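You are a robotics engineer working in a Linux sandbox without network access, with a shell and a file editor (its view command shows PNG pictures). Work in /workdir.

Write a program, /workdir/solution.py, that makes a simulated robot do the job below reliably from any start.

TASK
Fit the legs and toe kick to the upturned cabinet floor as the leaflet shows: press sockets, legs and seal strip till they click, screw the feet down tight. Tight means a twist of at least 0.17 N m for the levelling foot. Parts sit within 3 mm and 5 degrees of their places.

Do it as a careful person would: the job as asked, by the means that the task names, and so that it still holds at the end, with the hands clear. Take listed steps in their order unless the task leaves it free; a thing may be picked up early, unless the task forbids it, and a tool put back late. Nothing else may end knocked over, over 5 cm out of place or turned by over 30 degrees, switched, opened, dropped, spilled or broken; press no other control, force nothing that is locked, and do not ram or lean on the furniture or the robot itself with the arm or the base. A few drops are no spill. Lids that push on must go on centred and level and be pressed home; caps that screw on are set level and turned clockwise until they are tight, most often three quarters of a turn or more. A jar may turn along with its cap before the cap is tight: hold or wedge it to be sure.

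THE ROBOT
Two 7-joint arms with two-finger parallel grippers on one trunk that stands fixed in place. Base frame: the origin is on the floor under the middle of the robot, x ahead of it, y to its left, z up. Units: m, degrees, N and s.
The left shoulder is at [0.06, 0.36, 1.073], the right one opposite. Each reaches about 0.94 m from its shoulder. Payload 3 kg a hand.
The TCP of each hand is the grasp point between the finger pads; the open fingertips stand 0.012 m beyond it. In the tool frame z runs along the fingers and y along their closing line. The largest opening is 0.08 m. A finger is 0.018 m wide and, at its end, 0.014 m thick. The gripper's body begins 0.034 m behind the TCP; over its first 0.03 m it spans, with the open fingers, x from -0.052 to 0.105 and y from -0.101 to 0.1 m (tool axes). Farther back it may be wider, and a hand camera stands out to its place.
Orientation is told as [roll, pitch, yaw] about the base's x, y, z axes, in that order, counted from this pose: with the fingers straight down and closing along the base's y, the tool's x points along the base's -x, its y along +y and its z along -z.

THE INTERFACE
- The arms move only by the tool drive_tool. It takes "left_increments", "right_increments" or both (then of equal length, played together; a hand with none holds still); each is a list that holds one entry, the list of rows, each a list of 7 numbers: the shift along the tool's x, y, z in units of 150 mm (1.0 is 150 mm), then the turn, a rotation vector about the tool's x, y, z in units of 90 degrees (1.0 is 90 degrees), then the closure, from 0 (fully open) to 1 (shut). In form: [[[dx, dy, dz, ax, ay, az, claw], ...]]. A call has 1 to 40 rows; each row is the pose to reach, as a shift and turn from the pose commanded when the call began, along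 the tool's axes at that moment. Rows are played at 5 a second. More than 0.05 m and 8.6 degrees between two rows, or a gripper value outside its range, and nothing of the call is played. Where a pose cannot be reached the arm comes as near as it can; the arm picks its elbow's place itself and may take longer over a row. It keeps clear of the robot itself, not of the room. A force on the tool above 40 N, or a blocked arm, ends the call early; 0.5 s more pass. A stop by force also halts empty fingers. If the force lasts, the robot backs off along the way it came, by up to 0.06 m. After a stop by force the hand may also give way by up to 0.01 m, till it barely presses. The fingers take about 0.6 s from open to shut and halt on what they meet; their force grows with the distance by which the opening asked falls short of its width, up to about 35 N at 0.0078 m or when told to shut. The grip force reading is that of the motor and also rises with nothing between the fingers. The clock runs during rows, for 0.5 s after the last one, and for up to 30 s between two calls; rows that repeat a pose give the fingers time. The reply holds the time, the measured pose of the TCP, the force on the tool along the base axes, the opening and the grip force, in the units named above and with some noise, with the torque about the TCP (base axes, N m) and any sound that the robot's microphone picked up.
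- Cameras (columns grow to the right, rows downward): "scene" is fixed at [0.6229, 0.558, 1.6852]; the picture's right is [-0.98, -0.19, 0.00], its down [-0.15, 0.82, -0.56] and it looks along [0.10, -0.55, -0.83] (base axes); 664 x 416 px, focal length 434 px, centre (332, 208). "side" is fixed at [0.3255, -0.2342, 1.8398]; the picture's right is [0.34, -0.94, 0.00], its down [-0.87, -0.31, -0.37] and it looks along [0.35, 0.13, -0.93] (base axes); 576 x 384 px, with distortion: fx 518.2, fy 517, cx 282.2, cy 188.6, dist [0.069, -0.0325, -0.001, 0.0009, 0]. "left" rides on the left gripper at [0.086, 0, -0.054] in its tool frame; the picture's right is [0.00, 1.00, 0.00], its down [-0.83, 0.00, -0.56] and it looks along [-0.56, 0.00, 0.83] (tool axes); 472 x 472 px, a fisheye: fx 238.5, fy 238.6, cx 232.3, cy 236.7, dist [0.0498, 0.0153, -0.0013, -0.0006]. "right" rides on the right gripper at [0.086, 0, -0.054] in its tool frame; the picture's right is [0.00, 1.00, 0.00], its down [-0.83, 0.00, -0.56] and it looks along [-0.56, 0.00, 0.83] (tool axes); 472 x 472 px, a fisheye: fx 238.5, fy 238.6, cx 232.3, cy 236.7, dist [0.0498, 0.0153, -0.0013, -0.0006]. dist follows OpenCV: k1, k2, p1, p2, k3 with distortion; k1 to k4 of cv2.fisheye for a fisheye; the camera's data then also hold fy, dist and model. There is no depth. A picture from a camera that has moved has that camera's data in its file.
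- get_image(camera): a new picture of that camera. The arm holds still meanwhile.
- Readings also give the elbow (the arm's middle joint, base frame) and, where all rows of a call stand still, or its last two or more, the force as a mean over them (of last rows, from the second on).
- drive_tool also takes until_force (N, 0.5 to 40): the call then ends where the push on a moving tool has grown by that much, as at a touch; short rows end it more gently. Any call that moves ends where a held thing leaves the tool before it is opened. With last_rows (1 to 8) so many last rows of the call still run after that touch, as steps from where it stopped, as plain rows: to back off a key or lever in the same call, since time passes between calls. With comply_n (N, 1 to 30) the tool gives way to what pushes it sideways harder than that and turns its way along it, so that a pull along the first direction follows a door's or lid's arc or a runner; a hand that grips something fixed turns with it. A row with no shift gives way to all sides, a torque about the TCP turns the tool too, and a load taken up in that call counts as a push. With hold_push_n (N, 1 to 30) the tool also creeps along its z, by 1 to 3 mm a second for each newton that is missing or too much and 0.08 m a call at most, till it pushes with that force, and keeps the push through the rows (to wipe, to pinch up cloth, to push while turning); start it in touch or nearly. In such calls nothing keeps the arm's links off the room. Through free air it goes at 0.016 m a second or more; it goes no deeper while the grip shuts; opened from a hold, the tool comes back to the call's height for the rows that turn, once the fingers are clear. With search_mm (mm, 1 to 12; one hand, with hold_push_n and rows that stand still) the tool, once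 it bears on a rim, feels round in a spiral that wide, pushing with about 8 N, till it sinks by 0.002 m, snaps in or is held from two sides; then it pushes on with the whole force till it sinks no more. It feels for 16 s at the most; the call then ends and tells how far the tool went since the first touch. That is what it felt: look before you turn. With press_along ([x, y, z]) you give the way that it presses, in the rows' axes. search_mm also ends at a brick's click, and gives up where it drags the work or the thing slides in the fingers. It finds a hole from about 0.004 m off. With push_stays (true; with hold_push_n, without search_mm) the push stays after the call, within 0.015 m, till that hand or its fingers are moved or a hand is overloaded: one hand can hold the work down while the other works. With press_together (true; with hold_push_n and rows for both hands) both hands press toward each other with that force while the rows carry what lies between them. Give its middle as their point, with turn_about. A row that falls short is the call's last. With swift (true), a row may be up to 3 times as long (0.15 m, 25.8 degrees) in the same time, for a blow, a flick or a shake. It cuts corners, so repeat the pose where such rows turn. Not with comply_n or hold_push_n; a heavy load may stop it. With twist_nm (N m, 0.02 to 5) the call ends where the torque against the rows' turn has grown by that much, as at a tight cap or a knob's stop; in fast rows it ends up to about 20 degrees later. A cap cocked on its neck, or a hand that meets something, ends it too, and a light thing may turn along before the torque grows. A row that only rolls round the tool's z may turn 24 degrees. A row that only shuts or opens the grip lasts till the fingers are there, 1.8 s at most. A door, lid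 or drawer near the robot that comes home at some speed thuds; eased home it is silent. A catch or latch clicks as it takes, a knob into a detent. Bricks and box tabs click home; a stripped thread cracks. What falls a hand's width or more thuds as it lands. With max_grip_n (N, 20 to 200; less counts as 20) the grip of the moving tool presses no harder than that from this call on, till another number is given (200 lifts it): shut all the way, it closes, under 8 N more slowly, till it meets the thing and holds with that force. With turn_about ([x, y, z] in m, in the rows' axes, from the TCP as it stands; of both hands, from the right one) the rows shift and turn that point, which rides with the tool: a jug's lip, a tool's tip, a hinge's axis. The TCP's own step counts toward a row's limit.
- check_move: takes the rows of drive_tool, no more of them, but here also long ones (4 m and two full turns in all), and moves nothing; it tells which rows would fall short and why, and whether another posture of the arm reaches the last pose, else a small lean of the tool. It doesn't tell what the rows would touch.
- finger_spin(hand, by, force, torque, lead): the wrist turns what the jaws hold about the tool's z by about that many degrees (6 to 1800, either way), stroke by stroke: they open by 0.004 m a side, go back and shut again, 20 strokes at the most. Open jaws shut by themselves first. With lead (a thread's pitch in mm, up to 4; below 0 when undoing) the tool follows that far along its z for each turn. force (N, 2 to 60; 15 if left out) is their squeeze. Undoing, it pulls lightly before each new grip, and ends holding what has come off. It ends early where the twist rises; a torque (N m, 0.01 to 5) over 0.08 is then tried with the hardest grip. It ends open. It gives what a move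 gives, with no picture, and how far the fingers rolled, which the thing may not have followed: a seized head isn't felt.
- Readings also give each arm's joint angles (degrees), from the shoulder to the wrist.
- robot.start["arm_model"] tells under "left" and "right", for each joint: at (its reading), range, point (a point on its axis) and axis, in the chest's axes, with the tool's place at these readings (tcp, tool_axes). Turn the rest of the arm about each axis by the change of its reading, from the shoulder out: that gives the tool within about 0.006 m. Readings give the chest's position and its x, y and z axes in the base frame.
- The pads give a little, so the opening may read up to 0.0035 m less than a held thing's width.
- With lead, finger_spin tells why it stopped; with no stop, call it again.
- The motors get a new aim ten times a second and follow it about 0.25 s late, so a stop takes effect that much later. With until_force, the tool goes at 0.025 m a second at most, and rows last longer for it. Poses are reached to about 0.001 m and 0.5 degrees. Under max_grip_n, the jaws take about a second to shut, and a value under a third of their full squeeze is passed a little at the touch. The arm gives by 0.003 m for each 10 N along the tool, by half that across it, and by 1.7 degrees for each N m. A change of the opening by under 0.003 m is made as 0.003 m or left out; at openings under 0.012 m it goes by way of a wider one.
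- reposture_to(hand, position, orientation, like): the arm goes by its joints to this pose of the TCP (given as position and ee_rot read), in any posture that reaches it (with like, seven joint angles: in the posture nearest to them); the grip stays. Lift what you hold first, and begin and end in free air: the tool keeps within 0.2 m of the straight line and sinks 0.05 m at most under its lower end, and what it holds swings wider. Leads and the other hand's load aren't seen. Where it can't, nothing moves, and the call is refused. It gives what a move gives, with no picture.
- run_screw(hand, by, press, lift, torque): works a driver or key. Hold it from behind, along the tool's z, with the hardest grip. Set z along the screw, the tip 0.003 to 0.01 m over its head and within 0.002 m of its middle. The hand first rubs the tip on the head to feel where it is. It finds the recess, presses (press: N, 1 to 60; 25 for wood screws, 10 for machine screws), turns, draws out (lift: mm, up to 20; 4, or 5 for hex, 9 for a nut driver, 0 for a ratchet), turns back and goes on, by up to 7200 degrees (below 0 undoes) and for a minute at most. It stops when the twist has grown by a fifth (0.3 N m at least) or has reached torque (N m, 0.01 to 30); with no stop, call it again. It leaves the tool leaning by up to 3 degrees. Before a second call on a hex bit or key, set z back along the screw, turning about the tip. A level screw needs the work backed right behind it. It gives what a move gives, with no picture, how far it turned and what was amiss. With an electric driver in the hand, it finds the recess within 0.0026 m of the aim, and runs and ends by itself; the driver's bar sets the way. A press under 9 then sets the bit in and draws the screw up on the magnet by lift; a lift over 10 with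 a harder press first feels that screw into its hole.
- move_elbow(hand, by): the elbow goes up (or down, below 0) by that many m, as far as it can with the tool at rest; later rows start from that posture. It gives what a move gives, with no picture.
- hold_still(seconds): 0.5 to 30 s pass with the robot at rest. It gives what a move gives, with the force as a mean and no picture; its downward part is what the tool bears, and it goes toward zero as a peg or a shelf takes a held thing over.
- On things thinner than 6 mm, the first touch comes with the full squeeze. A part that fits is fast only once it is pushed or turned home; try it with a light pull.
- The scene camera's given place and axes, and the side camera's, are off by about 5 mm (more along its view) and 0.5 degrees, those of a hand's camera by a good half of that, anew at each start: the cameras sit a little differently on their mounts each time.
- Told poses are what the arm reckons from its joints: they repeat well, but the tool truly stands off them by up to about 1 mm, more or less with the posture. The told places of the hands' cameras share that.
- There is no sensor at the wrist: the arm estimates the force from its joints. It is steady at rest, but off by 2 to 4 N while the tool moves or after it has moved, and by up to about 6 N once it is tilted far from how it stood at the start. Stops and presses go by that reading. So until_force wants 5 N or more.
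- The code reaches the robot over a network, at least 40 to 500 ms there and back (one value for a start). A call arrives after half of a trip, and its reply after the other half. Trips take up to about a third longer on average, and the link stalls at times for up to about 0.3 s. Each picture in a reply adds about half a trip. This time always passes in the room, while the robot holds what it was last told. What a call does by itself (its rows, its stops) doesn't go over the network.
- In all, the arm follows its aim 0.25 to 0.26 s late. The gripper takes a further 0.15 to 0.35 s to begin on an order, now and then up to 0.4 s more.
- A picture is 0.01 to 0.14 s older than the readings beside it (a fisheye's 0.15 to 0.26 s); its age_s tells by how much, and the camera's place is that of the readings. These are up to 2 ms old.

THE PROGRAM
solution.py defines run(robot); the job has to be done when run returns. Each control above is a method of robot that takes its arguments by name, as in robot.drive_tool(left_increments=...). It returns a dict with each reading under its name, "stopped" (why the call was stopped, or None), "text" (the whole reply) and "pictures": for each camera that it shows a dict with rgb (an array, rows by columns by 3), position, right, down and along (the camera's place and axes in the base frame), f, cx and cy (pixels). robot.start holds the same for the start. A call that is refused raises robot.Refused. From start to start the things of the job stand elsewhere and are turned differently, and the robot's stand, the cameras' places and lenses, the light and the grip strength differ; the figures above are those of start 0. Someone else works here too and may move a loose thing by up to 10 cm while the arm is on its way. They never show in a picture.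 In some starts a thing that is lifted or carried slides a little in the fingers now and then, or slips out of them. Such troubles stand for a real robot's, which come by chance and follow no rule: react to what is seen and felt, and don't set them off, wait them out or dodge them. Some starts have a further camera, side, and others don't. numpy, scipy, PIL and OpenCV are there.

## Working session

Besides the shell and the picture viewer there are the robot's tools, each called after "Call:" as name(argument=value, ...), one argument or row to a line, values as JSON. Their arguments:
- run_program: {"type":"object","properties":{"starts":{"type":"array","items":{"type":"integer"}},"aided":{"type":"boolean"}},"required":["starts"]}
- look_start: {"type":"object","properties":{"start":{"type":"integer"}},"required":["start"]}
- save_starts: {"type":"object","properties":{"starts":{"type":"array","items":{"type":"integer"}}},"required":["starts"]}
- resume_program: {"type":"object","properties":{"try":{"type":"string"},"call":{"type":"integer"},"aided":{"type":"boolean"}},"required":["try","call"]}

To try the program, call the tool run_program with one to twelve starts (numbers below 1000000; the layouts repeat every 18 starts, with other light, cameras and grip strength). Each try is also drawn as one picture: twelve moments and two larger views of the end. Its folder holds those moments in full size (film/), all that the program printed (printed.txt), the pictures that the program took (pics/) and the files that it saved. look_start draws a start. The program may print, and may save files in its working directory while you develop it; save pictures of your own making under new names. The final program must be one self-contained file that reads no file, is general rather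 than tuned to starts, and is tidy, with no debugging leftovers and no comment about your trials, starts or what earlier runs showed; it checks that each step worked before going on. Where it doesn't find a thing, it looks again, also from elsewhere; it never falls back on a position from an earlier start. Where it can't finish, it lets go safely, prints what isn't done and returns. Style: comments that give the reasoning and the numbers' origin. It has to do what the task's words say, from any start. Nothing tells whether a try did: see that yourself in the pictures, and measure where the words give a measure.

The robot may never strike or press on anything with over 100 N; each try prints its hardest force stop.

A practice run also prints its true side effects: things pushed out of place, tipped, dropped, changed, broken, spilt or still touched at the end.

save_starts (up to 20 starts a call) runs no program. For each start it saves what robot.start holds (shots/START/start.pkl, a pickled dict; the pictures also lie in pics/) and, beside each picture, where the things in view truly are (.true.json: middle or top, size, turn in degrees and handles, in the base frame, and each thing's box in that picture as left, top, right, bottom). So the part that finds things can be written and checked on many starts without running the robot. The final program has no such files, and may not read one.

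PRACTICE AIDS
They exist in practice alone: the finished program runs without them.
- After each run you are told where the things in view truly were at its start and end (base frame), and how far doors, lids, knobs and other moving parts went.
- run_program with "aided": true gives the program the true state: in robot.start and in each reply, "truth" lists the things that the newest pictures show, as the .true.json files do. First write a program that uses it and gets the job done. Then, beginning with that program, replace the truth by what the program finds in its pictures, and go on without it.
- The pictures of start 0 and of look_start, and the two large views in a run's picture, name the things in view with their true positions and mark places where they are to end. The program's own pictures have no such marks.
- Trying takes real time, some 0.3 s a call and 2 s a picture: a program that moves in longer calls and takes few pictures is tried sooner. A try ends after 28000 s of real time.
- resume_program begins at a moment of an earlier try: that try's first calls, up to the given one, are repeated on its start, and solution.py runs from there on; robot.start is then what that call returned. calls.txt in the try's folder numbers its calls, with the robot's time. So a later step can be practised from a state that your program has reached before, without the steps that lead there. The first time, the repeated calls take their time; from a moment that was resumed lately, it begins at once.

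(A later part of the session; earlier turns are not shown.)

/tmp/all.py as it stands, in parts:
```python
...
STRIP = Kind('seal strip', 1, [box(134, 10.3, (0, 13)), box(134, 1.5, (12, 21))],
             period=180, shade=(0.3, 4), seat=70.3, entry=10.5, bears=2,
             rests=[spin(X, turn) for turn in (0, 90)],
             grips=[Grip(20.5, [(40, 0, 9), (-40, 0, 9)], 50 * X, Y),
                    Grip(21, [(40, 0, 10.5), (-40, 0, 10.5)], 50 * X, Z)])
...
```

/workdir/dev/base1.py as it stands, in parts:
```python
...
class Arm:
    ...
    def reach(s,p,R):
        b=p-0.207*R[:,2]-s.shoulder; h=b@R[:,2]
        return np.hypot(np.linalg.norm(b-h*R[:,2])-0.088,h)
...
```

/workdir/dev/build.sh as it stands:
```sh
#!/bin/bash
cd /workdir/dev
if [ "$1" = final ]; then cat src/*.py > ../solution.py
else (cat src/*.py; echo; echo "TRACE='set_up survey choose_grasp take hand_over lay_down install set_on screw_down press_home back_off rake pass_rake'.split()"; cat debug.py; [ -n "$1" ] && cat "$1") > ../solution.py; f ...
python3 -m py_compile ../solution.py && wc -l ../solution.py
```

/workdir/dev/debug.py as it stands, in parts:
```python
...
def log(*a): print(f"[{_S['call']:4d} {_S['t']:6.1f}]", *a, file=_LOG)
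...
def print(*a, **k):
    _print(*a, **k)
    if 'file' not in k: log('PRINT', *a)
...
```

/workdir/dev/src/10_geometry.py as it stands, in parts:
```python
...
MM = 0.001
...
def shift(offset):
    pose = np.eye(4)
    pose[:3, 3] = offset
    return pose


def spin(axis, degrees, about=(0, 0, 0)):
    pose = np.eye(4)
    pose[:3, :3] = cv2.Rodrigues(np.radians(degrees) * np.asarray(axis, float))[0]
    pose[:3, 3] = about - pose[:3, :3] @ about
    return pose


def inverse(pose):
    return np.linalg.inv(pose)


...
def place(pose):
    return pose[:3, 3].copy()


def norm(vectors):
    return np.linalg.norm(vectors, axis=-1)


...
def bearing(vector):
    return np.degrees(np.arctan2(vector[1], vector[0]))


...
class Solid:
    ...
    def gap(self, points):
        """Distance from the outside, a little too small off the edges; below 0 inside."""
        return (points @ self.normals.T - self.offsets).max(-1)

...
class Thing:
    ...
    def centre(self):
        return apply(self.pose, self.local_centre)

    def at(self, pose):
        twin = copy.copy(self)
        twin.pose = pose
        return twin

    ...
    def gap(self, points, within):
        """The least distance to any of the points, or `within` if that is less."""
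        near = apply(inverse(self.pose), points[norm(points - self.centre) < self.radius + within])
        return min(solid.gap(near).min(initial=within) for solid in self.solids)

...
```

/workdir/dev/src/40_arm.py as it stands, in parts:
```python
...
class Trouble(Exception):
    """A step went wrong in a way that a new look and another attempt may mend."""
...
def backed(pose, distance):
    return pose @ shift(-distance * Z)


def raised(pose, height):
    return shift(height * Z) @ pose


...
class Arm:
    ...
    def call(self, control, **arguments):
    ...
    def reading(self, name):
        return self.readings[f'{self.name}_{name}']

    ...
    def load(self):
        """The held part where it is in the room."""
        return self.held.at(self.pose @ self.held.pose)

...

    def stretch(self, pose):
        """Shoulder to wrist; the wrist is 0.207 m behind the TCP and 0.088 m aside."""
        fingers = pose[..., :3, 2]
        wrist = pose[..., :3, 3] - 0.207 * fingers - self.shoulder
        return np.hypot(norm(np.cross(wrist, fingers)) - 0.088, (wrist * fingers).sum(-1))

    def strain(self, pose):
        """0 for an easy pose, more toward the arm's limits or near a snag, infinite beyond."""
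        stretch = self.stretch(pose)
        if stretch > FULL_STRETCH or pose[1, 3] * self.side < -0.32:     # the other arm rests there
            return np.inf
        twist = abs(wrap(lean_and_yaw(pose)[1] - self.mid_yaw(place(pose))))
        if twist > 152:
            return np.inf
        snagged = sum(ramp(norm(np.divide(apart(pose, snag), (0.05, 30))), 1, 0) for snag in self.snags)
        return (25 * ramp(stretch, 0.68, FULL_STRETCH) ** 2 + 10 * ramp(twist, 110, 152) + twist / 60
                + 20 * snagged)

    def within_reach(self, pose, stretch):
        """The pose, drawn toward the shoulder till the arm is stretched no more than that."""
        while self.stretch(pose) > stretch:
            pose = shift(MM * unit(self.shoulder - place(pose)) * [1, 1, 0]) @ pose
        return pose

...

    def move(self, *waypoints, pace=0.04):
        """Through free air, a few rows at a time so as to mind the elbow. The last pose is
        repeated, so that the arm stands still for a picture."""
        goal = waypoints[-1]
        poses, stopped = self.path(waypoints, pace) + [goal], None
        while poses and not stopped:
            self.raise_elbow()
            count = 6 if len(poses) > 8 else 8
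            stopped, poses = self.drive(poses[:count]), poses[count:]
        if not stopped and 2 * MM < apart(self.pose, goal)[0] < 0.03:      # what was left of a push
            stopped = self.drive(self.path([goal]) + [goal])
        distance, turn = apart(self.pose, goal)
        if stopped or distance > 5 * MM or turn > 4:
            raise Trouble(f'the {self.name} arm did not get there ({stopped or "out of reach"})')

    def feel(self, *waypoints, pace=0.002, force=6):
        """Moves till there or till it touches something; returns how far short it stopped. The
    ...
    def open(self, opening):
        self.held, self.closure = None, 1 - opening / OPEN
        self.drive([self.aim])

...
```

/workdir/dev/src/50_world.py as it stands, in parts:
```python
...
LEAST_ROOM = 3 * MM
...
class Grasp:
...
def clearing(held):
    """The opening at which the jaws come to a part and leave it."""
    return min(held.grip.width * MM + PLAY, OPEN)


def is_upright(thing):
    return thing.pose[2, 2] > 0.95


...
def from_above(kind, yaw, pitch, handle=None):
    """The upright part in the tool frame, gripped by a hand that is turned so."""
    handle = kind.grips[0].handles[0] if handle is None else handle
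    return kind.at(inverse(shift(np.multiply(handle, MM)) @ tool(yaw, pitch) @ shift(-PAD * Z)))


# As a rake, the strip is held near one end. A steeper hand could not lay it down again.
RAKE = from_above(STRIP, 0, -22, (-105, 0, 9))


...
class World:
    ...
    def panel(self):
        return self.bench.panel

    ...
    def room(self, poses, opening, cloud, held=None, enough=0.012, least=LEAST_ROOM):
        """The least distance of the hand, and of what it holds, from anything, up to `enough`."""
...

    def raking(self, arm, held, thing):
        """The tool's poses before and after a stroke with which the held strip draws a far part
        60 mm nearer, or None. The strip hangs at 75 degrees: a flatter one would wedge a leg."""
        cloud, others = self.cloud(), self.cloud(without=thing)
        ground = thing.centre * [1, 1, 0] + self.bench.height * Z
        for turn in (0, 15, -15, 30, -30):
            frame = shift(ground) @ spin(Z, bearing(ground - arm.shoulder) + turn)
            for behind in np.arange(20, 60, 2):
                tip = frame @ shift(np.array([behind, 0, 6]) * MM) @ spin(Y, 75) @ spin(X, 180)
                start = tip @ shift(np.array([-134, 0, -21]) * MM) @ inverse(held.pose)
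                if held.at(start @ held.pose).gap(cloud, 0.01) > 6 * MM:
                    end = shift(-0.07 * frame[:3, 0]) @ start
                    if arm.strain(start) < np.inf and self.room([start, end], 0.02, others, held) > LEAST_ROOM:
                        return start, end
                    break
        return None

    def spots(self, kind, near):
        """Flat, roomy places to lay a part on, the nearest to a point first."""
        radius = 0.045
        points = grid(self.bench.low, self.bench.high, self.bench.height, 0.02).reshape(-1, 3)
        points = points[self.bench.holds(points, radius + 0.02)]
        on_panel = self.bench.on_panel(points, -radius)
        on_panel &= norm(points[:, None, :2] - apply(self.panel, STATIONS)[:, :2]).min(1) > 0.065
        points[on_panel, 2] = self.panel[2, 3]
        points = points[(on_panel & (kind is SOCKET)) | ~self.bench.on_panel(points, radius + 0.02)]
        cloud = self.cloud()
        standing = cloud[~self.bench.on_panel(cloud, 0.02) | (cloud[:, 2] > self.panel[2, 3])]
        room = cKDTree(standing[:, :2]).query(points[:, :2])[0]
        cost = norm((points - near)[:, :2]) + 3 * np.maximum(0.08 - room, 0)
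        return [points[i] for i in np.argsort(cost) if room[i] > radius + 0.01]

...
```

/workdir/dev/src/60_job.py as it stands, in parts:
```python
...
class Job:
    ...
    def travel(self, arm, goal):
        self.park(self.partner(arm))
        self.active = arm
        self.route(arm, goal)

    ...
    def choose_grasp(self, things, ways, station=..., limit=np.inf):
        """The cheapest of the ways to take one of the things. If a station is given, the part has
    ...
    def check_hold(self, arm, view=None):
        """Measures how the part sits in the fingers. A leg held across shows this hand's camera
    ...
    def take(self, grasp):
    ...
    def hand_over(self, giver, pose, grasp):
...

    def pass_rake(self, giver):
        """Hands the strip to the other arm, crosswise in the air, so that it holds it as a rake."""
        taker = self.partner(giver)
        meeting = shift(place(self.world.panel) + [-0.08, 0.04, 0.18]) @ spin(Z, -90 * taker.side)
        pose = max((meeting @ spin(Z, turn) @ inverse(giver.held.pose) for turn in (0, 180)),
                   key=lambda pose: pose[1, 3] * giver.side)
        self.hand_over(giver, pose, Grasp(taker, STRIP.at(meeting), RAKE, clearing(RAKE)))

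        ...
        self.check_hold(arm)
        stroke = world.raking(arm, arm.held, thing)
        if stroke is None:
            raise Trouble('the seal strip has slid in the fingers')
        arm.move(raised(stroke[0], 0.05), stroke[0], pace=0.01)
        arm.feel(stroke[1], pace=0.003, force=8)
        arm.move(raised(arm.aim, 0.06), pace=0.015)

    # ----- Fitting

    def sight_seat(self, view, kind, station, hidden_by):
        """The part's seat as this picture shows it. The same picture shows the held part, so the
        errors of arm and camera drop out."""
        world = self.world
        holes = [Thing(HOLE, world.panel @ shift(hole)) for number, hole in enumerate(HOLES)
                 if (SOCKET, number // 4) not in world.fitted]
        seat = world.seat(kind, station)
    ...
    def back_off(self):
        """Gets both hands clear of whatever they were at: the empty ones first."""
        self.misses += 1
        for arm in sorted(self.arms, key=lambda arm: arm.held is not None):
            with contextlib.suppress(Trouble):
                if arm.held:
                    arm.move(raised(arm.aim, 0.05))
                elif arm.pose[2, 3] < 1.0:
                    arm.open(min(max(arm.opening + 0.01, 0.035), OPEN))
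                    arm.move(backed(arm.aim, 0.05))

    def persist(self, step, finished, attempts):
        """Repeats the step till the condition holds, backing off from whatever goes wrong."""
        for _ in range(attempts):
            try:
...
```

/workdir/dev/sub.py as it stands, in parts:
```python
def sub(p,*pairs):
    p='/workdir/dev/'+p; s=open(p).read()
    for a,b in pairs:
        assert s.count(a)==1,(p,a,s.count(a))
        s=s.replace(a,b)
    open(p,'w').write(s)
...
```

```bash
cd /workdir/dev && ./B 035_start31 | head -40; W=260 ./T 035_start31 "refused" 8 2 | head -40
```

```text
[ 371 809.0] found leg90@[959.6 227.7 736.9] 0.95 | leg90@[804.4 573.1 736.9] 0.60
[ 371 809.0] < choose_grasp None 10.0s 
[ 371 809.0] > rake list
[ 371 809.0] < choose_grasp Grasp(right seal strip@[ 704.2 -488.8 731.3] g0 [ 664.45 -493.05 734.8 ] lean [0. 0.] yaw 6.1 cost 58) 0.3s 
[ 384 861.1] look 58 right HELD r seal strip err(tool) [0. 0.2 0.1] tilt 0 vs 0 yaw -0
[ 384 861.1] hold 58 seal strip moved [-0.6 0.3 -0.7] 0.1 sup 0.99
[ 384 861.1] > pass_rake right
[ 384 861.1] > hand_over right [608.64 -86.22 932.21] lean [-0.12 0.01] yaw 90.0 Grasp(left seal strip@[608.4 -45.7 929.3] g0 [608.35 60.73 931.28] lean [-22. -0.] yaw -9
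[ 396 882.7] look 59 left HELD r seal strip err(tool) [ 0.3 -0.1 1.3] tilt 0 vs 0 yaw 0
[ 396 882.7] hold 59 seal strip moved [-0.6 -0.5 -0.5] 0.3 sup 0.79
[ 406 899.6] look 60 left HELD l seal strip err(tool) [-0.4 -0.7 1.9] tilt 0 vs 0 yaw 0
[ 406 899.6] hold 60 seal strip moved [-0. 0. 1.4] 0.1 sup 0.84
[ 414 913.8] look 61 left HELD l seal strip err(tool) [-5.7 0.5 -7.8] tilt 100 vs 105 yaw -2
[ 414 913.8] hold 61 seal strip moved [-3.6 0.8 -7.9] 4.5 sup 0.86
[ 415 915.5] PRINT Trouble: the robot refused: row 1 steps farther than a row can; nothing moved.
[ 416 917.1] > lay_down left None
[ 416 917.1] < choose_grasp Grasp(left seal strip@[657.1 164.5 731.3] g0 [685.4 136.23 734.8 ] lean [0. 0.] yaw -45.0 cost 2) 0.1s 
[ 418 921.3] PRINT Trouble: the robot refused: row 1 steps farther than a row can; nothing moved.
[ 419 922.9] > lay_down left None
[ 419 922.9] < choose_grasp Grasp(left seal strip@[657.1 164.5 731.3] g0 [695.75 154.16 734.8 ] lean [0. 0.] yaw -15.0 cost 2) 0.1s 
[ 420 924.6] PRINT Trouble: the robot refused: row 1 steps farther than a row can; nothing moved.
[ 421 926.3] > lay_down left None
[ 421 926.3] < choose_grasp Grasp(left seal strip@[657.1 164.5 731.3] g0 [695.75 174.87 734.8 ] lean [0. 0.] yaw 15.0 cost 3) 0.1s 
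[ 422 928.2] PRINT Trouble: the robot refused: row 1 steps farther than a row can; nothing moved.
[ 423 929.9] > lay_down left None
[ 423 929.9] < choose_grasp Grasp(left seal strip@[657.1 164.5 731.3] g0 [622.47 144.51 734.8 ] lean [0. 0.] yaw -150.0 cost 3) 0.1s 
[ 424 931.7] PRINT Trouble: the robot refused: row 1 steps farther than a row can; nothing moved.
[ 425 933.5] > lay_down left None
[ 425 933.5] < choose_grasp Grasp(left seal strip@[657.1 164.5 731.3] g0 [691.75 144.51 734.8 ] lean [0. 0.] yaw -30.0 cost 2) 0.1s 
[ 426 935.4] PRINT Trouble: the robot refused: row 1 steps farther than a row can; nothing moved.
[ 427 937.0] > lay_down left None
[ 427 937.0] < choose_grasp Grasp(left seal strip@[657.1 164.5 731.3] g0 [622.47 144.51 734.8 ] lean [0. 0.] yaw -150.0 cost 3) 0.1s 
[ 433 949.2] PRINT Trouble: the left arm did not get there (out of reach).
[ 434 950.2] > lay_down left None
[ 434 950.2] < choose_grasp Grasp(left seal strip@[657.1 164.5 731.3] g0 [697.11 164.51 734.8 ] lean [0. 0.] yaw 0.0 cost 2) 0.2s 
[ 441 963.5] PRINT Trouble: the robot refused: row 1 steps farther than a row can; nothing moved.
[ 444 967.0] PRINT Trouble: the left arm did not get there (out of reach).
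[ 447 970.3] PRINT Trouble: the left arm did not get there (out of reach).
[ 450 973.4] PRINT Trouble: the left arm did not get there (out of reach).
[ 453 976.5] PRINT Trouble: the left arm did not get there (out of reach).
--- 035_start31 415
[ 407 902.7] . l 6 [633.7 106.9 931.5] [28.1, -7.4, -117.8] F [1.4, -0.2, 0.6] o 0.0202 41.4 
[ 408 904.8] . l 6 [ 658.3 151.3 1022.1] [42.0, 21.8, -133.5] F [3.2, -1.2, 0.4] o 0.0202 41.3 
[ 409 906.7] . l 6 [ 761. 181.4 1022. ] [44.6, 44.9, -140.2] F [1.0, -1.7, 0.8] o 0.0202 41.7 
[ 410 908.7] . l 6 [ 852.3 208.6 1101.7] [40.0, 66.1, -148.2] F [3.3, -0.9, 1.9] o 0.0202 41.2 
[ 411 910.7] . l 6 [ 931.4 231.7 1109. ] [1.4, 83.0, 172.9] F [3.7, -0.9, 2.4] o 0.0202 41.5 
[ 412 912.8] . l 6 [ 933.7 232. 1020.5] [-0.7, 82.9, 170.9] F [2.7, -1.6, 2.4] o 0.0202 40.8 
[ 413 913.8] . l 2 [ 933.8 232. 1020.6] [-0.8, 82.9, 170.9] F [2.8, -1.7, 2.5] o 0.0202 40.5 
[ 414 913.8] look 61 left HELD l seal strip err(tool) [-5.7 0.5 -7.8] tilt 100 vs 105 yaw -2
[ 414 913.8] hold 61 seal strip moved [-3.6 0.8 -7.9] 4.5 sup 0.86
[ 415 915.5] . l 6 [ 933.8 232. 1020.6] [-0.7, 82.9, 170.9] F [3.0, -1.5, 2.5] o 0.0202 41.2 
[ 415 915.5] PRINT Trouble: the robot refused: row 1 steps farther than a row can; nothing moved.
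[ 415 915.5] > back_off
[ 416 917.1] . l 3 [ 933.7 231.7 1070. ] [-0.8, 82.9, 170.8] F [4.2, -1.0, 0.5] o 0.0202 41.1 
[ 416 917.1] ADVANCE leg 3
[ 416 917.1] > lay_down left None
[ 416 917.1] > choose_grasp list function None 100
[ 416 917.1] < choose_grasp Grasp(left seal strip@[657.1 164.5 731.3] g0 [685.4 136.23 734.8 ] lean [0. 0.] yaw -45.0 cost 2) 0.1s 
[ 417 919.5] . l 6 [ 860.1 232.7 1094. ] [49.0, 65.6, -137.7] F [4.3, -1.1, 3.6] o 0.0202 41.0 
--- 035_start31 418
[ 410 908.7] . l 6 [ 852.3 208.6 1101.7] [40.0, 66.1, -148.2] F [3.3, -0.9, 1.9] o 0.0202 41.2 
[ 411 910.7] . l 6 [ 931.4 231.7 1109. ] [1.4, 83.0, 172.9] F [3.7, -0.9, 2.4] o 0.0202 41.5 
[ 412 912.8] . l 6 [ 933.7 232. 1020.5] [-0.7, 82.9, 170.9] F [2.7, -1.6, 2.4] o 0.0202 40.8 
[ 413 913.8] . l 2 [ 933.8 232. 1020.6] [-0.8, 82.9, 170.9] F [2.8, -1.7, 2.5] o 0.0202 40.5 
[ 414 913.8] look 61 left HELD l seal strip err(tool) [-5.7 0.5 -7.8] tilt 100 vs 105 yaw -2
[ 414 913.8] hold 61 seal strip moved [-3.6 0.8 -7.9] 4.5 sup 0.86
[ 415 915.5] . l 6 [ 933.8 232. 1020.6] [-0.7, 82.9, 170.9] F [3.0, -1.5, 2.5] o 0.0202 41.2 
[ 415 915.5] PRINT Trouble: the robot refused: row 1 steps farther than a row can; nothing moved.
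[ 415 915.5] > back_off
[ 416 917.1] . l 3 [ 933.7 231.7 1070. ] [-0.8, 82.9, 170.8] F [4.2, -1.0, 0.5] o 0.0202 41.1 
[ 416 917.1] ADVANCE leg 3
[ 416 917.1] > lay_down left None
[ 416 917.1] > choose_grasp list function None 100
[ 416 917.1] < choose_grasp Grasp(left seal strip@[657.1 164.5 731.3] g0 [685.4 136.23 734.8 ] lean [0. 0.] yaw -45.0 cost 2) 0.1s 
[ 417 919.5] . l 6 [ 860.1 232.7 1094. ] [49.0, 65.6, -137.7] F [4.3, -1.1, 3.6] o 0.0202 41.0 
[ 418 921.3] . l 6 [ 824.1 233.4 1033.4] [52.0, 56.1, -132.7] F [4.4, -1.8, 1.5] o 0.0202 41.3 
[ 418 921.3] PRINT Trouble: the robot refused: row 1 steps farther than a row can; nothing moved.
[ 418 921.3] > back_off
[ 419 922.9] . l 3 [ 824. 233.8 1083.8] [52.0, 56.1, -132.7] F [3.1, -2.4, 1.3] o 0.0202 41.3 
[ 419 922.9] ADVANCE leg 3
```

View /workdir/runs/035_start31/film.png

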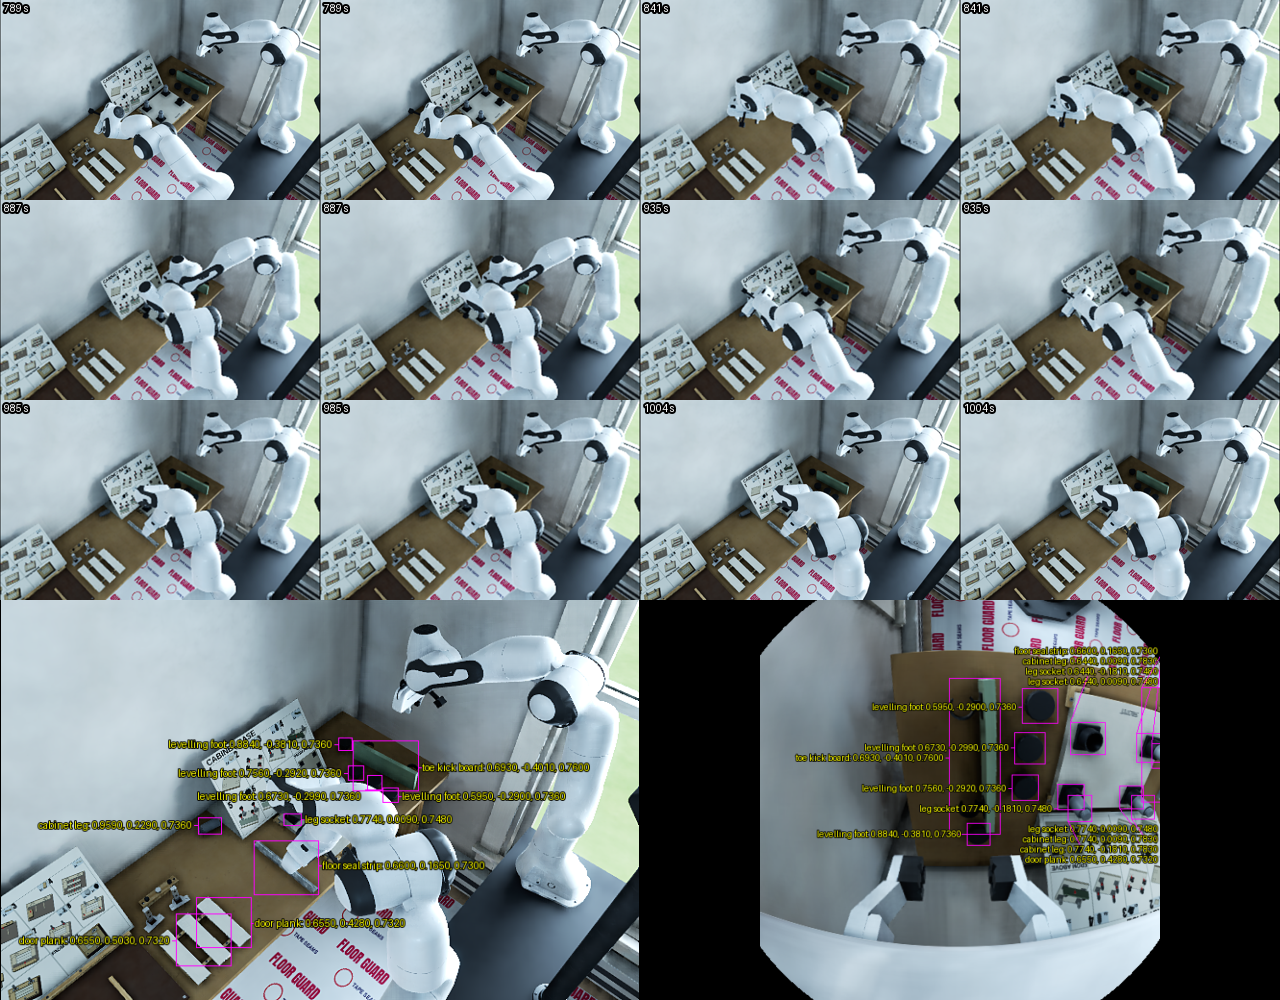

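```bash
cd /workdir/dev && W=400 ./C 035_start31 405 447 | grep " \. " | sed 's/ F \[[^]]*\] T \[[^]]*\]//' | cut -c1-170; python3 - <<'E'
import pickle,glob
s=pickle.load(open(glob.glob('/workdir/shots/*/start.pkl')[0],'rb'))
print([ (j['range']) for j in s['arm_model']['left']['joints']] if 'joints' in s['arm_model']['left'] else s['arm_model']['left'])
E
cat kin.py | head -60
```

```text
[ 405 899.6] . r 5 [ 640.5 -430.2 1030.2] [0.1, 0.0, -0.1] o 0.0341 0.0 J [ 12 9 -20 114 4 58 -9] Ey -0.36 sw -3 
[ 407 902.7] . l 6 [633.7 106.9 931.5] [28.1, -7.4, -117.8] o 0.0202 41.4 J [ 19 18 8 127 35 9 -124] Ey 0.29 sw 2 
[ 408 904.8] . l 6 [ 658.3 151.3 1022.1] [42.0, 21.8, -133.5] o 0.0202 41.3 J [ 1 11 24 133 30 -12 -151] Ey 0.32 sw 5 
[ 409 906.7] . l 6 [ 761. 181.4 1022. ] [44.6, 44.9, -140.2] o 0.0202 41.7 J [ -1 28 21 118 18 -26 -168] Ey 0.34 sw 10 
[ 410 908.7] . l 6 [ 852.3 208.6 1101.7] [40.0, 66.1, -148.2] o 0.0202 41.2 J [ 2 35 14 98 12 -26 -181] Ey 0.33 sw 8 
[ 411 910.7] . l 6 [ 931.4 231.7 1109. ] [1.4, 83.0, 172.9] o 0.0202 41.5 J [ 6 53 5 72 2 -28 -186] Ey 0.32 sw 4 
[ 412 912.8] . l 6 [ 933.7 232. 1020.5] [-0.7, 82.9, 170.9] o 0.0202 40.8 J [ 8 63 0 67 0 -33 -180] Ey 0.31 sw 0 
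[ 413 913.8] . l 2 [ 933.8 232. 1020.6] [-0.8, 82.9, 170.9] o 0.0202 40.5 J [ 8 63 0 67 0 -33 -180] Ey 0.31 sw 0 
[ 415 915.5] . l 6 [ 933.8 232. 1020.6] [-0.7, 82.9, 170.9] o 0.0202 41.2 J [ 8 63 0 67 0 -33 -180] Ey 0.31 sw 0 
[ 416 917.1] . l 3 [ 933.7 231.7 1070. ] [-0.8, 82.9, 170.8] o 0.0202 41.1 J [ 9 57 -1 70 0 -30 -179] Ey 0.31 sw -1 
[ 417 919.5] . l 6 [ 860.1 232.7 1094. ] [49.0, 65.6, -137.7] o 0.0202 41.0 J [ 4 37 8 98 4 -29 -169] Ey 0.33 sw 5 
[ 418 921.3] . l 6 [ 824.1 233.4 1033.4] [52.0, 56.1, -132.7] o 0.0202 41.3 J [ 7 36 4 107 1 -33 -155] Ey 0.33 sw 2 
[ 419 922.9] . l 3 [ 824. 233.8 1083.8] [52.0, 56.1, -132.7] o 0.0202 41.3 J [ 7 31 3 108 1 -28 -154] Ey 0.33 sw 1 
[ 420 924.6] . l 6 [ 823.9 233.3 1029.8] [52.0, 55.7, -132.8] o 0.0202 40.9 J [ 8 36 2 107 0 -33 -153] Ey 0.32 sw 1 
[ 421 926.3] . l 3 [ 824.6 232.6 1079.2] [51.9, 55.7, -132.8] o 0.0202 40.9 J [ 8 31 2 107 0 -28 -152] Ey 0.33 sw 1 
[ 422 928.2] . l 6 [ 826.6 232.8 1021.2] [50.9, 55.4, -133.6] o 0.0202 41.1 J [ 7 38 4 106 1 -33 -155] Ey 0.33 sw 2 
[ 423 929.9] . l 3 [ 825.4 233. 1071.3] [50.8, 55.3, -133.8] o 0.0202 41.5 J [ 7 32 3 107 0 -28 -154] Ey 0.33 sw 2 
[ 424 931.7] . l 6 [ 826.4 232.8 1016.2] [50.8, 55.3, -133.8] o 0.0202 41.1 J [ 8 38 2 106 0 -33 -153] Ey 0.32 sw 1 
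[ 425 933.5] . l 3 [ 826.3 233.3 1065.5] [50.8, 55.3, -133.8] o 0.0202 40.8 J [ 8 32 1 107 -1 -28 -152] Ey 0.33 sw 1 
[ 426 935.4] . l 6 [ 827.3 232.7 1010.4] [49.8, 55.3, -134.6] o 0.0202 41.5 J [ 8 39 2 106 0 -33 -154] Ey 0.32 sw 1 
[ 427 937.0] . l 3 [ 826.9 233.2 1060.2] [49.8, 55.3, -134.6] o 0.0202 41.1 J [ 8 33 2 107 0 -28 -153] Ey 0.32 sw 1 
[ 428 939.9] . l 6 [ 800.1 221. 1004.7] [54.6, 38.1, -122.7] o 0.0202 40.9 J [ 9 34 4 112 9 -29 -142] Ey 0.32 sw 2 
[ 429 941.8] . l 6 [751.7 198. 972.8] [52.2, 8.1, -102.7] o 0.0202 40.7 J [ 17 29 4 117 34 -22 -125] Ey 0.29 sw 2 
[ 430 943.8] . l 6 [704. 175.1 884.6] [41.0, -13.9, -77.7] o 0.0202 40.3 J [ 22 35 6 116 58 -22 -110] Ey 0.26 sw 3 
[ 431 945.8] . l 6 [651. 151. 824.1] [21.1, -25.4, -38.8] o 0.0202 41.7 J [ 30 42 3 103 111 -22 -120] Ey 0.22 sw 2 
[ 432 947.9] . l 6 [599.4 127.6 809.3] [4.5, -22.4, 3.1] o 0.0202 40.9 J [ 28 45 8 94 136 -33 -107] Ey 0.22 sw 6 
[ 433 949.2] . l 8 [580.6 119.5 808.6] [1.0, -20.3, 16.8] o 0.0202 40.3 J [ 41 46 -10 91 163 -32 -115] Ey 0.19 sw -7 
[ 434 950.2] . l 3 [579.9 120.6 820.3] [1.0, -20.3, 16.7] o 0.0202 41.2 J [ 41 44 -10 92 163 -33 -116] Ey 0.19 sw -7 
[ 435 952.4] . l 6 [549.1 164.6 794.2] [-0.2, -17.7, -0.6] o 0.0202 41.0 J [ 23 37 8 109 144 -22 -119] Ey 0.25 sw 5 
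[ 436 953.8] . l 3 [549.4 165.4 763.6] [-0.3, -17.7, -0.6] o 0.0202 41.3 J [ 26 41 6 108 142 -19 -116] Ey 0.24 sw 4 
[ 437 957.9] . l 19 {'until_force': 5} [550.4 164.6 735.3] [0.0, -18.0, -0.6] o 0.0202 41.0 J [ 29 44 2 107 140 -16 -112] Ey 0.22 sw 2 STOP  17 (left hand): touch
[ 438 959.3] . l 5 {'until_force': 5} [550.1 164.1 735.3] [-0.1, -17.5, -0.6] o 0.0202 41.4 J [ 28 44 4 107 139 -17 -113] Ey 0.22 sw 3 STOP  3 (left hand): touch
[ 439 960.5] . l 1 [549.6 165.3 734.8] [0.0, -16.9, -0.2] o 0.0341 0.0 J [ 27 45 5 106 140 -18 -113] Ey 0.23 sw 3 
[ 440 962.0] . l 4 [531.9 165.7 791.6] [-0.1, -17.1, -0.3] o 0.0341 0.1 J [ 24 36 9 113 140 -21 -114] Ey 0.25 sw 5 
[ 441 963.5] . l 6 [552.9 175.7 852.9] [-0.1, -12.8, -0.4] o 0.0341 0.1 J [ 19 34 7 103 164 -33 -143] Ey 0.27 sw 4 
[ 442 964.9] . l 1 [553.1 175.9 852.9] [-0.2, -12.7, -0.4] o 0.0442 0.1 J [ 19 34 7 103 164 -33 -143] Ey 0.27 sw 4 
[ 443 966.0] . l 3 [547.9 176.9 868. ] [-0.4, -13.6, -0.3] o 0.0442 0.0 J [ 19 31 7 105 163 -33 -143] Ey 0.28 sw 4 
[ 444 967.0] . l 8 [545.9 178.1 878.4] [-0.8, -14.1, -0.2] o 0.0442 0.0 J [ 18 29 8 106 163 -33 -143] Ey 0.28 sw 4 
[ 445 968.3] . l 1 [546.5 177.5 878.5] [-0.8, -14.1, -0.2] o 0.0541 0.0 J [ 18 29 8 106 163 -33 -143] Ey 0.28 sw 4 
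[ 446 969.3] . l 3 [541.5 179.1 892.5] [-1.1, -15.0, -0.1] o 0.0541 0.1 J [ 18 26 8 108 163 -33 -142] Ey 0.28 sw 4 
[ 447 970.3] . l 8 [540.1 179.3 900.4] [-1.5, -15.4, 0.0] o 0.0541 0.0 J [ 17 25 9 109 164 -33 -143] Ey 0.29 sw 4 
{'at': [12.39, 12.15, 5.57, 116.82, -1.45, 51.1, 18.87], 'range': [[-164.0, 164.0], [-99.0, 99.0], [-164.0, 164.0], [6.0, 174.0], [-164.0, 164.0], [-33.0, 179.0], [-209.0, 119.0]], 'point': [[0.06, 0.36, 0.0], [0.06, 0.36, 0.0], [0.125, 0.3457, 0.3089], [0.2017, 0.3207, 0.2916], [0.5343, 0.2099, 0.1146], [0.5343, 0.2099, 0.1146], [0.6176, 0.1816, 0.0076]], 'axis': [[0.0, 0.0, -1.0], [0.2145, 0.9767, 0.0], [-0.2056, 0.0452, -0.9776], [0.3061, 0.9518, -0.0204], [-0.7367, 0.2504, 0.6281], [0.3213, 0.947, -0.0007], [0.0004, 0.0006, 1.0]], 'slides': [False, False, False, False, False, False, False], 'tcp': [0.6176, 0.1815, -0.0924], 'tool_axes': [[-1.0, -0.0022, 0.0004], [-0.0022, 1.0, -0.0006], [-0.0004, -0.0006, -1.0]]}
import pickle, numpy as np, re, sys
exec(open('/workdir/dev/src/10_geometry.py').read())
np.set_printoptions(precision=3, suppress=True, linewidth=200)
S=pickle.load(open('/workdir/shots/0/start.pkl','rb'))
def fk(name,q,S=S):
    m=S['arm_model'][name]; T=shift(S['chest position']); pts=[]
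    for a,p,at,qi in zip(m['axis'],m['point'],m['at'],q):
        pts.append(apply(T,p)); T=T@spin(unit(np.array(a)),qi-at,np.array(p))
    t=np.eye(4); t[:3,:3]=np.array(m['tool_axes']).T; t[:3,3]=m['tcp']
    return np.array(pts),T@t
def swivel(name,q):
    pts,T=fk(name,q); s,e,w=pts[0],pts[3],pts[4]
    u=unit(w-s); up=unit(Z-u*(u@Z)); out=np.cross(u,up)*(1 if name=='right' else -1)
    return np.degrees(np.arctan2((e-s)@out,(e-s)@up))
if __name__=='__main__':
    for line in open(sys.argv[1]):
        m=re.search(r'\[ *(\d+) .*?\. ([lr]) .*J \[([^\]]*)\]',line)
        if m:
            name={'l':'left','r':'right'}[m[2]]; q=np.array(m[3].split(),float)
            pts,T=fk(name,q)
            if name==sys.argv[2]: print(m[1],q.astype(int),'elbow',pts[3],'wrist',pts[4],'tcp',place(T),'swivel %.0f'%swivel(name,q), 'LEANT' if 'leant' in line else '')
```

```bash
cd /workdir/dev && cat > t51.py <<'E'
import glob,re,numpy as np,sys
for f in sorted(glob.glob('/workdir/runs/0[23]*/log.txt')):
    J=[(int(m[1]),m[2],*map(float,m[3].split())) for m in re.finditer(r'\[ *(\d+) .*?\. ([lr]) .*J \[([^\]]*)\]',open(f).read())]
    if not J: continue
    q=np.array([j[2:] for j in J])
    if abs(q[:,4]).max()>80 or q[:,5].min()<0: print(f.split('/')[-2], 'J5',q[:,4].min(),q[:,4].max(),'at',J[abs(q[:,4]).argmax()][:2], 'J6 min',q[:,5].min(), J[q[:,5].argmin()][:2])
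E
python3 t51.py | tail -40
```

```text
024_start4 J5 -74.0 92.0 at (184, 'l') J6 min 12.0 (52, 'l')
026_start1 J5 -88.0 73.0 at (403, 'l') J6 min -16.0 (398, 'l')
027_start3 J5 -42.0 70.0 at (301, 'r') J6 min -16.0 (276, 'l')
027_start6 J5 -42.0 71.0 at (316, 'l') J6 min -8.0 (878, 'r')
028_start10 J5 -85.0 80.0 at (307, 'l') J6 min -7.0 (302, 'l')
028_start11 J5 -42.0 81.0 at (249, 'r') J6 min 5.0 (279, 'l')
028_start8 J5 -42.0 86.0 at (239, 'r') J6 min 5.0 (270, 'l')
029_start18 J5 -93.0 87.0 at (315, 'l') J6 min -12.0 (314, 'l')
029_start19 J5 -43.0 95.0 at (883, 'l') J6 min 4.0 (446, 'l')
029_start20 J5 -55.0 87.0 at (690, 'l') J6 min 4.0 (430, 'r')
029_start21 J5 -43.0 70.0 at (362, 'r') J6 min -11.0 (337, 'l')
029_start25 J5 -108.0 81.0 at (923, 'r') J6 min 5.0 (593, 'l')
029_start28 J5 -87.0 76.0 at (371, 'l') J6 min -7.0 (367, 'l')
029_start29 J5 -40.0 86.0 at (290, 'r') J6 min 3.0 (321, 'l')
030_start31 J5 -43.0 64.0 at (331, 'r') J6 min -21.0 (259, 'l')
030_start33 J5 -43.0 64.0 at (184, 'l') J6 min -11.0 (314, 'l')
030_start36 J5 -90.0 63.0 at (309, 'l') J6 min -10.0 (307, 'l')
030_start37 J5 -88.0 69.0 at (311, 'l') J6 min -7.0 (304, 'l')
030_start39 J5 -42.0 75.0 at (314, 'r') J6 min -10.0 (287, 'l')
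030_start40 J5 -42.0 74.0 at (293, 'r') J6 min -2.0 (573, 'r')
031_start1 J5 -43.0 87.0 at (91, 'l') J6 min -10.0 (75, 'l')
031_start10 J5 -44.0 20.0 at (20, 'r') J6 min -5.0 (80, 'l')
031_start13 J5 -43.0 20.0 at (20, 'r') J6 min -6.0 (80, 'l')
031_start6 J5 -42.0 38.0 at (20, 'r') J6 min -18.0 (87, 'l')
035_start31 J5 -20.0 165.0 at (461, 'l') J6 min -33.0 (412, 'l')
```

```bash
cd /workdir/dev && cat sub.py && python3 - <<'E'
from sub import sub, between
sub('src/40_arm.py',
('''    def stretch(self, pose):
        """Shoulder to wrist; the wrist is 0.207 m behind the TCP and 0.088 m aside."""
        fingers = pose[..., :3, 2]
        wrist = pose[..., :3, 3] - 0.207 * fingers - self.shoulder
        return np.hypot(norm(np.cross(wrist, fingers)) - 0.088, (wrist * fingers).sum(-1))
''','''    def wrist(self, pose):
        """From shoulder to wrist, along the fingers and across them. By the arm's model the wrist
        is 0.207 m behind the TCP and 0.088 m aside."""
        fingers, line = pose[:3, 2], place(backed(pose, 0.207)) - self.shoulder
        return np.array([line @ fingers, norm(np.cross(line, fingers)) - 0.088])

    def stretch(self, pose):
        return norm(self.wrist(pose))

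    def bend(self, pose):
        """Joint 6 with the elbow up; its stop is at -33 degrees. The upper arm is 0.327 m long,
        the forearm 0.393 m and cranked by 12 degrees."""
        stretch = self.stretch(pose)
        slant = np.arccos(min((stretch ** 2 + 0.393 ** 2 - 0.327 ** 2) / (2 * 0.393 * stretch), 1))
        return bearing(self.wrist(pose)) - np.degrees(slant) - 12
'''),
('''        if twist > 152:
''','''        if twist > 152 or self.bend(pose) < -25:
'''),
('''    def move(self, *waypoints, pace=0.04):''','''    def right_wrist(self):
        """A hand that has leant far out can come back with its wrist turned over, and rows then run
        it into the stops. It is set right by the joints, high over the bench."""
        joints = self.reading('joint angles')
        if abs(joints[4]) > 140 or joints[5] < -30:
            position = place(self.within_reach(raised(self.pose, 1.08 - self.pose[2, 3]), 0.55))
            self.call('reposture_to', hand=self.name, position=position.tolist(), orientation=[0, 0, 0],
                      like=[0, 10, 0, 115, 0, 55, 0])
            self.aim = self.pose

    def move(self, *waypoints, pace=0.04):'''))
sub('src/50_world.py',
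('''# As a rake, the strip is held near one end. A steeper hand could not lay it down again.
RAKE = from_above(STRIP, 0, -22, (-105, 0, 9))
''','''# As a rake the strip is held near one end, pointing on from the fingers; a flatter hand could not
# lay it down again. To be handed over, it is held toward the other end.
RAKE = from_above(STRIP, 180, 33, (-110, 0, 13.5))
RAKE_OFFERED = from_above(STRIP, 180, 0, (50, 0, 10))
'''))
s=open('src/50_world.py').read()
a=s.index('    def raking('); b=s.index('    def spots(')
s=s[:a]+'''    def raking(self, arm, held, thing):
        """The tool's poses before and after a stroke with which the held strip draws a far part
        60 mm nearer, or None. The strip hangs steeply: a flat one would wedge a leg."""
        cloud, others = self.cloud(), self.cloud(without=thing)
        ground = thing.centre * [1, 1, 0] + self.bench.height * Z

        def hanging(turn, behind, slope):
            tip = (shift(ground) @ spin(Z, bearing(ground - arm.shoulder) + turn)
                   @ shift(np.array([behind, 0, 7]) * MM) @ spin(Y, slope) @ spin(X, 180))
            ways = [tip @ shift(np.array([-134, 0, -21]) * MM) @ spin(Z, end) @ inverse(held.pose)
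                    for end in (0, 180)]
            return max(ways, key=lambda pose: pose[2, 3])

        for turn, slope in itertools.product((0, 15, -15, 30, -30), range(90, 65, -4)):
            for behind in range(20, 60, 2):
                start, end = hanging(turn, behind, slope), hanging(turn, behind - 70, slope + 15)
                if held.at(start @ held.pose).gap(cloud, 0.01) > 6 * MM:
                    if (arm.strain(start) + arm.strain(end) < 40
                            and self.room([start, end], 0.02, others, held) > LEAST_ROOM):
                        return start, end
                    break
        return None

'''+s[b:]
open('src/50_world.py','w').write(s)
s=open('src/60_job.py').read()
a=s.index('    def pass_rake('); b=s.index('    # ----- Fitting')
s=s[:a]+'''    def take_rake(self, arm):
        """Gets the seal strip into that arm's hand as a rake, if need be by way of the other."""
        def ways(taker, strip, grip):
            held = RAKE if taker is arm else RAKE_OFFERED
            for turn in (0, 180) if is_upright(strip) and grip is held.grip else ():
                grasp = Grasp(taker, strip, held.at(held.pose @ spin(Z, turn)), clearing(held))
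                yield dataclasses.replace(grasp, cost=taker.strain(grasp.pose))

        grasp = self.choose_grasp([thing for thing in self.world.loose if thing.kind is STRIP], ways)
        if grasp is None:
            raise Trouble('a part is out of reach, and there is nothing to draw it in with')
        self.take(grasp)
        if grasp.arm is not arm:
            # The strip points toward the robot's other side, which suits both wrists.
            meeting = shift(place(self.world.panel) + [-0.08, 0.06, 0.18]) @ spin(Z, -125 * arm.side)
            pose = min((meeting @ spin(Z, turn) @ inverse(grasp.arm.held.pose) for turn in (0, 180)),
                       key=lambda pose: pose[1, 3] * arm.side)
            self.hand_over(grasp.arm, pose, Grasp(arm, STRIP.at(meeting), RAKE, clearing(RAKE)))

    def rake(self, things):
        """Draws in a part that lies beyond the fingers' reach."""
        world = self.world
        jobs = [(arm, thing) for thing, arm in itertools.product(things, self.arms)
                if thing.centre[0] > world.panel[0, 3] + 0.15 and thing.radius < 0.1
                and world.raking(arm, RAKE, thing)]
        if not jobs:
            raise Trouble('no part of the next kind is in sight and in reach')
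        arm, thing = jobs[0]
        self.take_rake(arm)
        self.travel(arm, raised(world.raking(arm, RAKE, thing)[0], 0.06))
        self.check_hold(arm)
        stroke = world.raking(arm, arm.held, thing)
        if stroke is None:
            raise Trouble('the seal strip has slid in the fingers')
        arm.move(raised(stroke[0], 0.05))
        arm.feel(stroke[0], pace=0.005, force=7)
        arm.feel(stroke[1], force=8)
        arm.move(raised(arm.aim, 0.06), pace=0.015)

'''+s[b:]
s=s.replace('''                    arm.move(backed(arm.aim, 0.05))

''','''                    arm.move(backed(arm.aim, 0.05))
            with contextlib.suppress(Trouble):
                arm.right_wrist()

''')
open('src/60_job.py','w').write(s)
E
sed -i 's/rake pass_rake/rake take_rake/' build.sh; grep -n "stretch(" src/*.py | cut -c1-150; sed -n 1,60p src/10_geometry.py; cat st.py
```

```text
def sub(p,*pairs):
    p='/workdir/dev/'+p; s=open(p).read()
    for a,b in pairs:
        assert s.count(a)==1,(p,a,s.count(a))
        s=s.replace(a,b)
    open(p,'w').write(s)
def between(p,start,end,new):
    p='/workdir/dev/'+p; s=open(p).read(); assert s.count(start)==1,(start,s.count(start))
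    a=s.index(start); b=s.index(end,a) if end else len(s)
    open(p,'w').write(s[:a]+new+s[b:])
src/40_arm.py:89:    def stretch(self, pose):
src/40_arm.py:95:        stretch = self.stretch(pose)
src/40_arm.py:101:        stretch = self.stretch(pose)
src/40_arm.py:113:        while self.stretch(pose) > stretch:
src/50_world.py:247:            amiss = [arm.stretch(pose) - FULL_STRETCH + 2 * MM, thing.heights()[0] + 2 * MM - fingers.heights()[0],
import contextlib
import copy
import dataclasses
import functools
import itertools

import cv2
import numpy as np
from scipy.ndimage import maximum_filter1d, uniform_filter
from scipy.optimize import differential_evolution, least_squares
from scipy.spatial import ConvexHull, cKDTree
from scipy.spatial.transform import Rotation

# ---------------------------------------------------------------------------------------------
# Geometry. A pose is a 4 x 4 matrix; lengths are in metres and angles in degrees.
# ---------------------------------------------------------------------------------------------
MM = 0.001
X, Y, Z = np.eye(3)


def shift(offset):
    pose = np.eye(4)
    pose[:3, 3] = offset
    return pose


def spin(axis, degrees, about=(0, 0, 0)):
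    pose = np.eye(4)
    pose[:3, :3] = cv2.Rodrigues(np.radians(degrees) * np.asarray(axis, float))[0]
    pose[:3, 3] = about - pose[:3, :3] @ about
    return pose


def inverse(pose):
    return np.linalg.inv(pose)


def apply(pose, points):
    return np.asarray(points) @ pose[:3, :3].T + pose[:3, 3]


def place(pose):
    return pose[:3, 3].copy()


def norm(vectors):
    return np.linalg.norm(vectors, axis=-1)


def unit(vectors):
    return vectors / (norm(vectors)[..., None] + 1e-12)


def wrap(degrees, period=360):
    return (degrees + period / 2) % period - period / 2


def bearing(vector):
    return np.degrees(np.arctan2(vector[1], vector[0]))

from tw import *
class FakeRobot:
    Refused=RuntimeError
    def __init__(s):
        s.start={'chest position':[0,0,1.0731]}
        for n in ('left','right'): s.start.update({n+'_position':np.array([0.6,0.56 if n=='left' else -0.43,1.02]),n+'_ee_rot':[0,0,0],n+'_opening':0.08})
def load_job(run,call):
    d=pickle.load(open(glob.glob(f'../runs/{run}*/s{call}.pkl')[0],'rb')); job=Job(FakeRobot())
    th=unth
    b=Bench.__new__(Bench); vars(b).update(d['bench']); w=job.world=World(b,Thing(LEAFLET,d['leaflet']))
    w.clutter=d['clutter']; w.loose=[th(t) for t in d['loose']]; w.fitted={(KN[k],st):KN[k].at(p) for (k,st),p in d['fitted'].items()}
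    w.done={(KN[k],st) for k,st in d['done']}
    for a,e in zip(job.arms,d['arms']):
        vars(a).update(e); a.held=th(e['held'],True)
        a.readings[a.name+'_position']=place(a.aim)+a.drift; a.readings[a.name+'_ee_rot']=Rotation.from_matrix(a.aim[:3,:3]@DOWN[:3,:3]).as_euler('xyz',degrees=True); a.readings[a.name+'_opening']=a.pinch if a.held else (1-a.closure)*OPEN
    job.active=getattr(job,d['active']); return job
def pp(T):
    l,y=lean_and_yaw(T); return f"{place(T)*1000} lean {l[:2]} yaw {y:.1f}"
```

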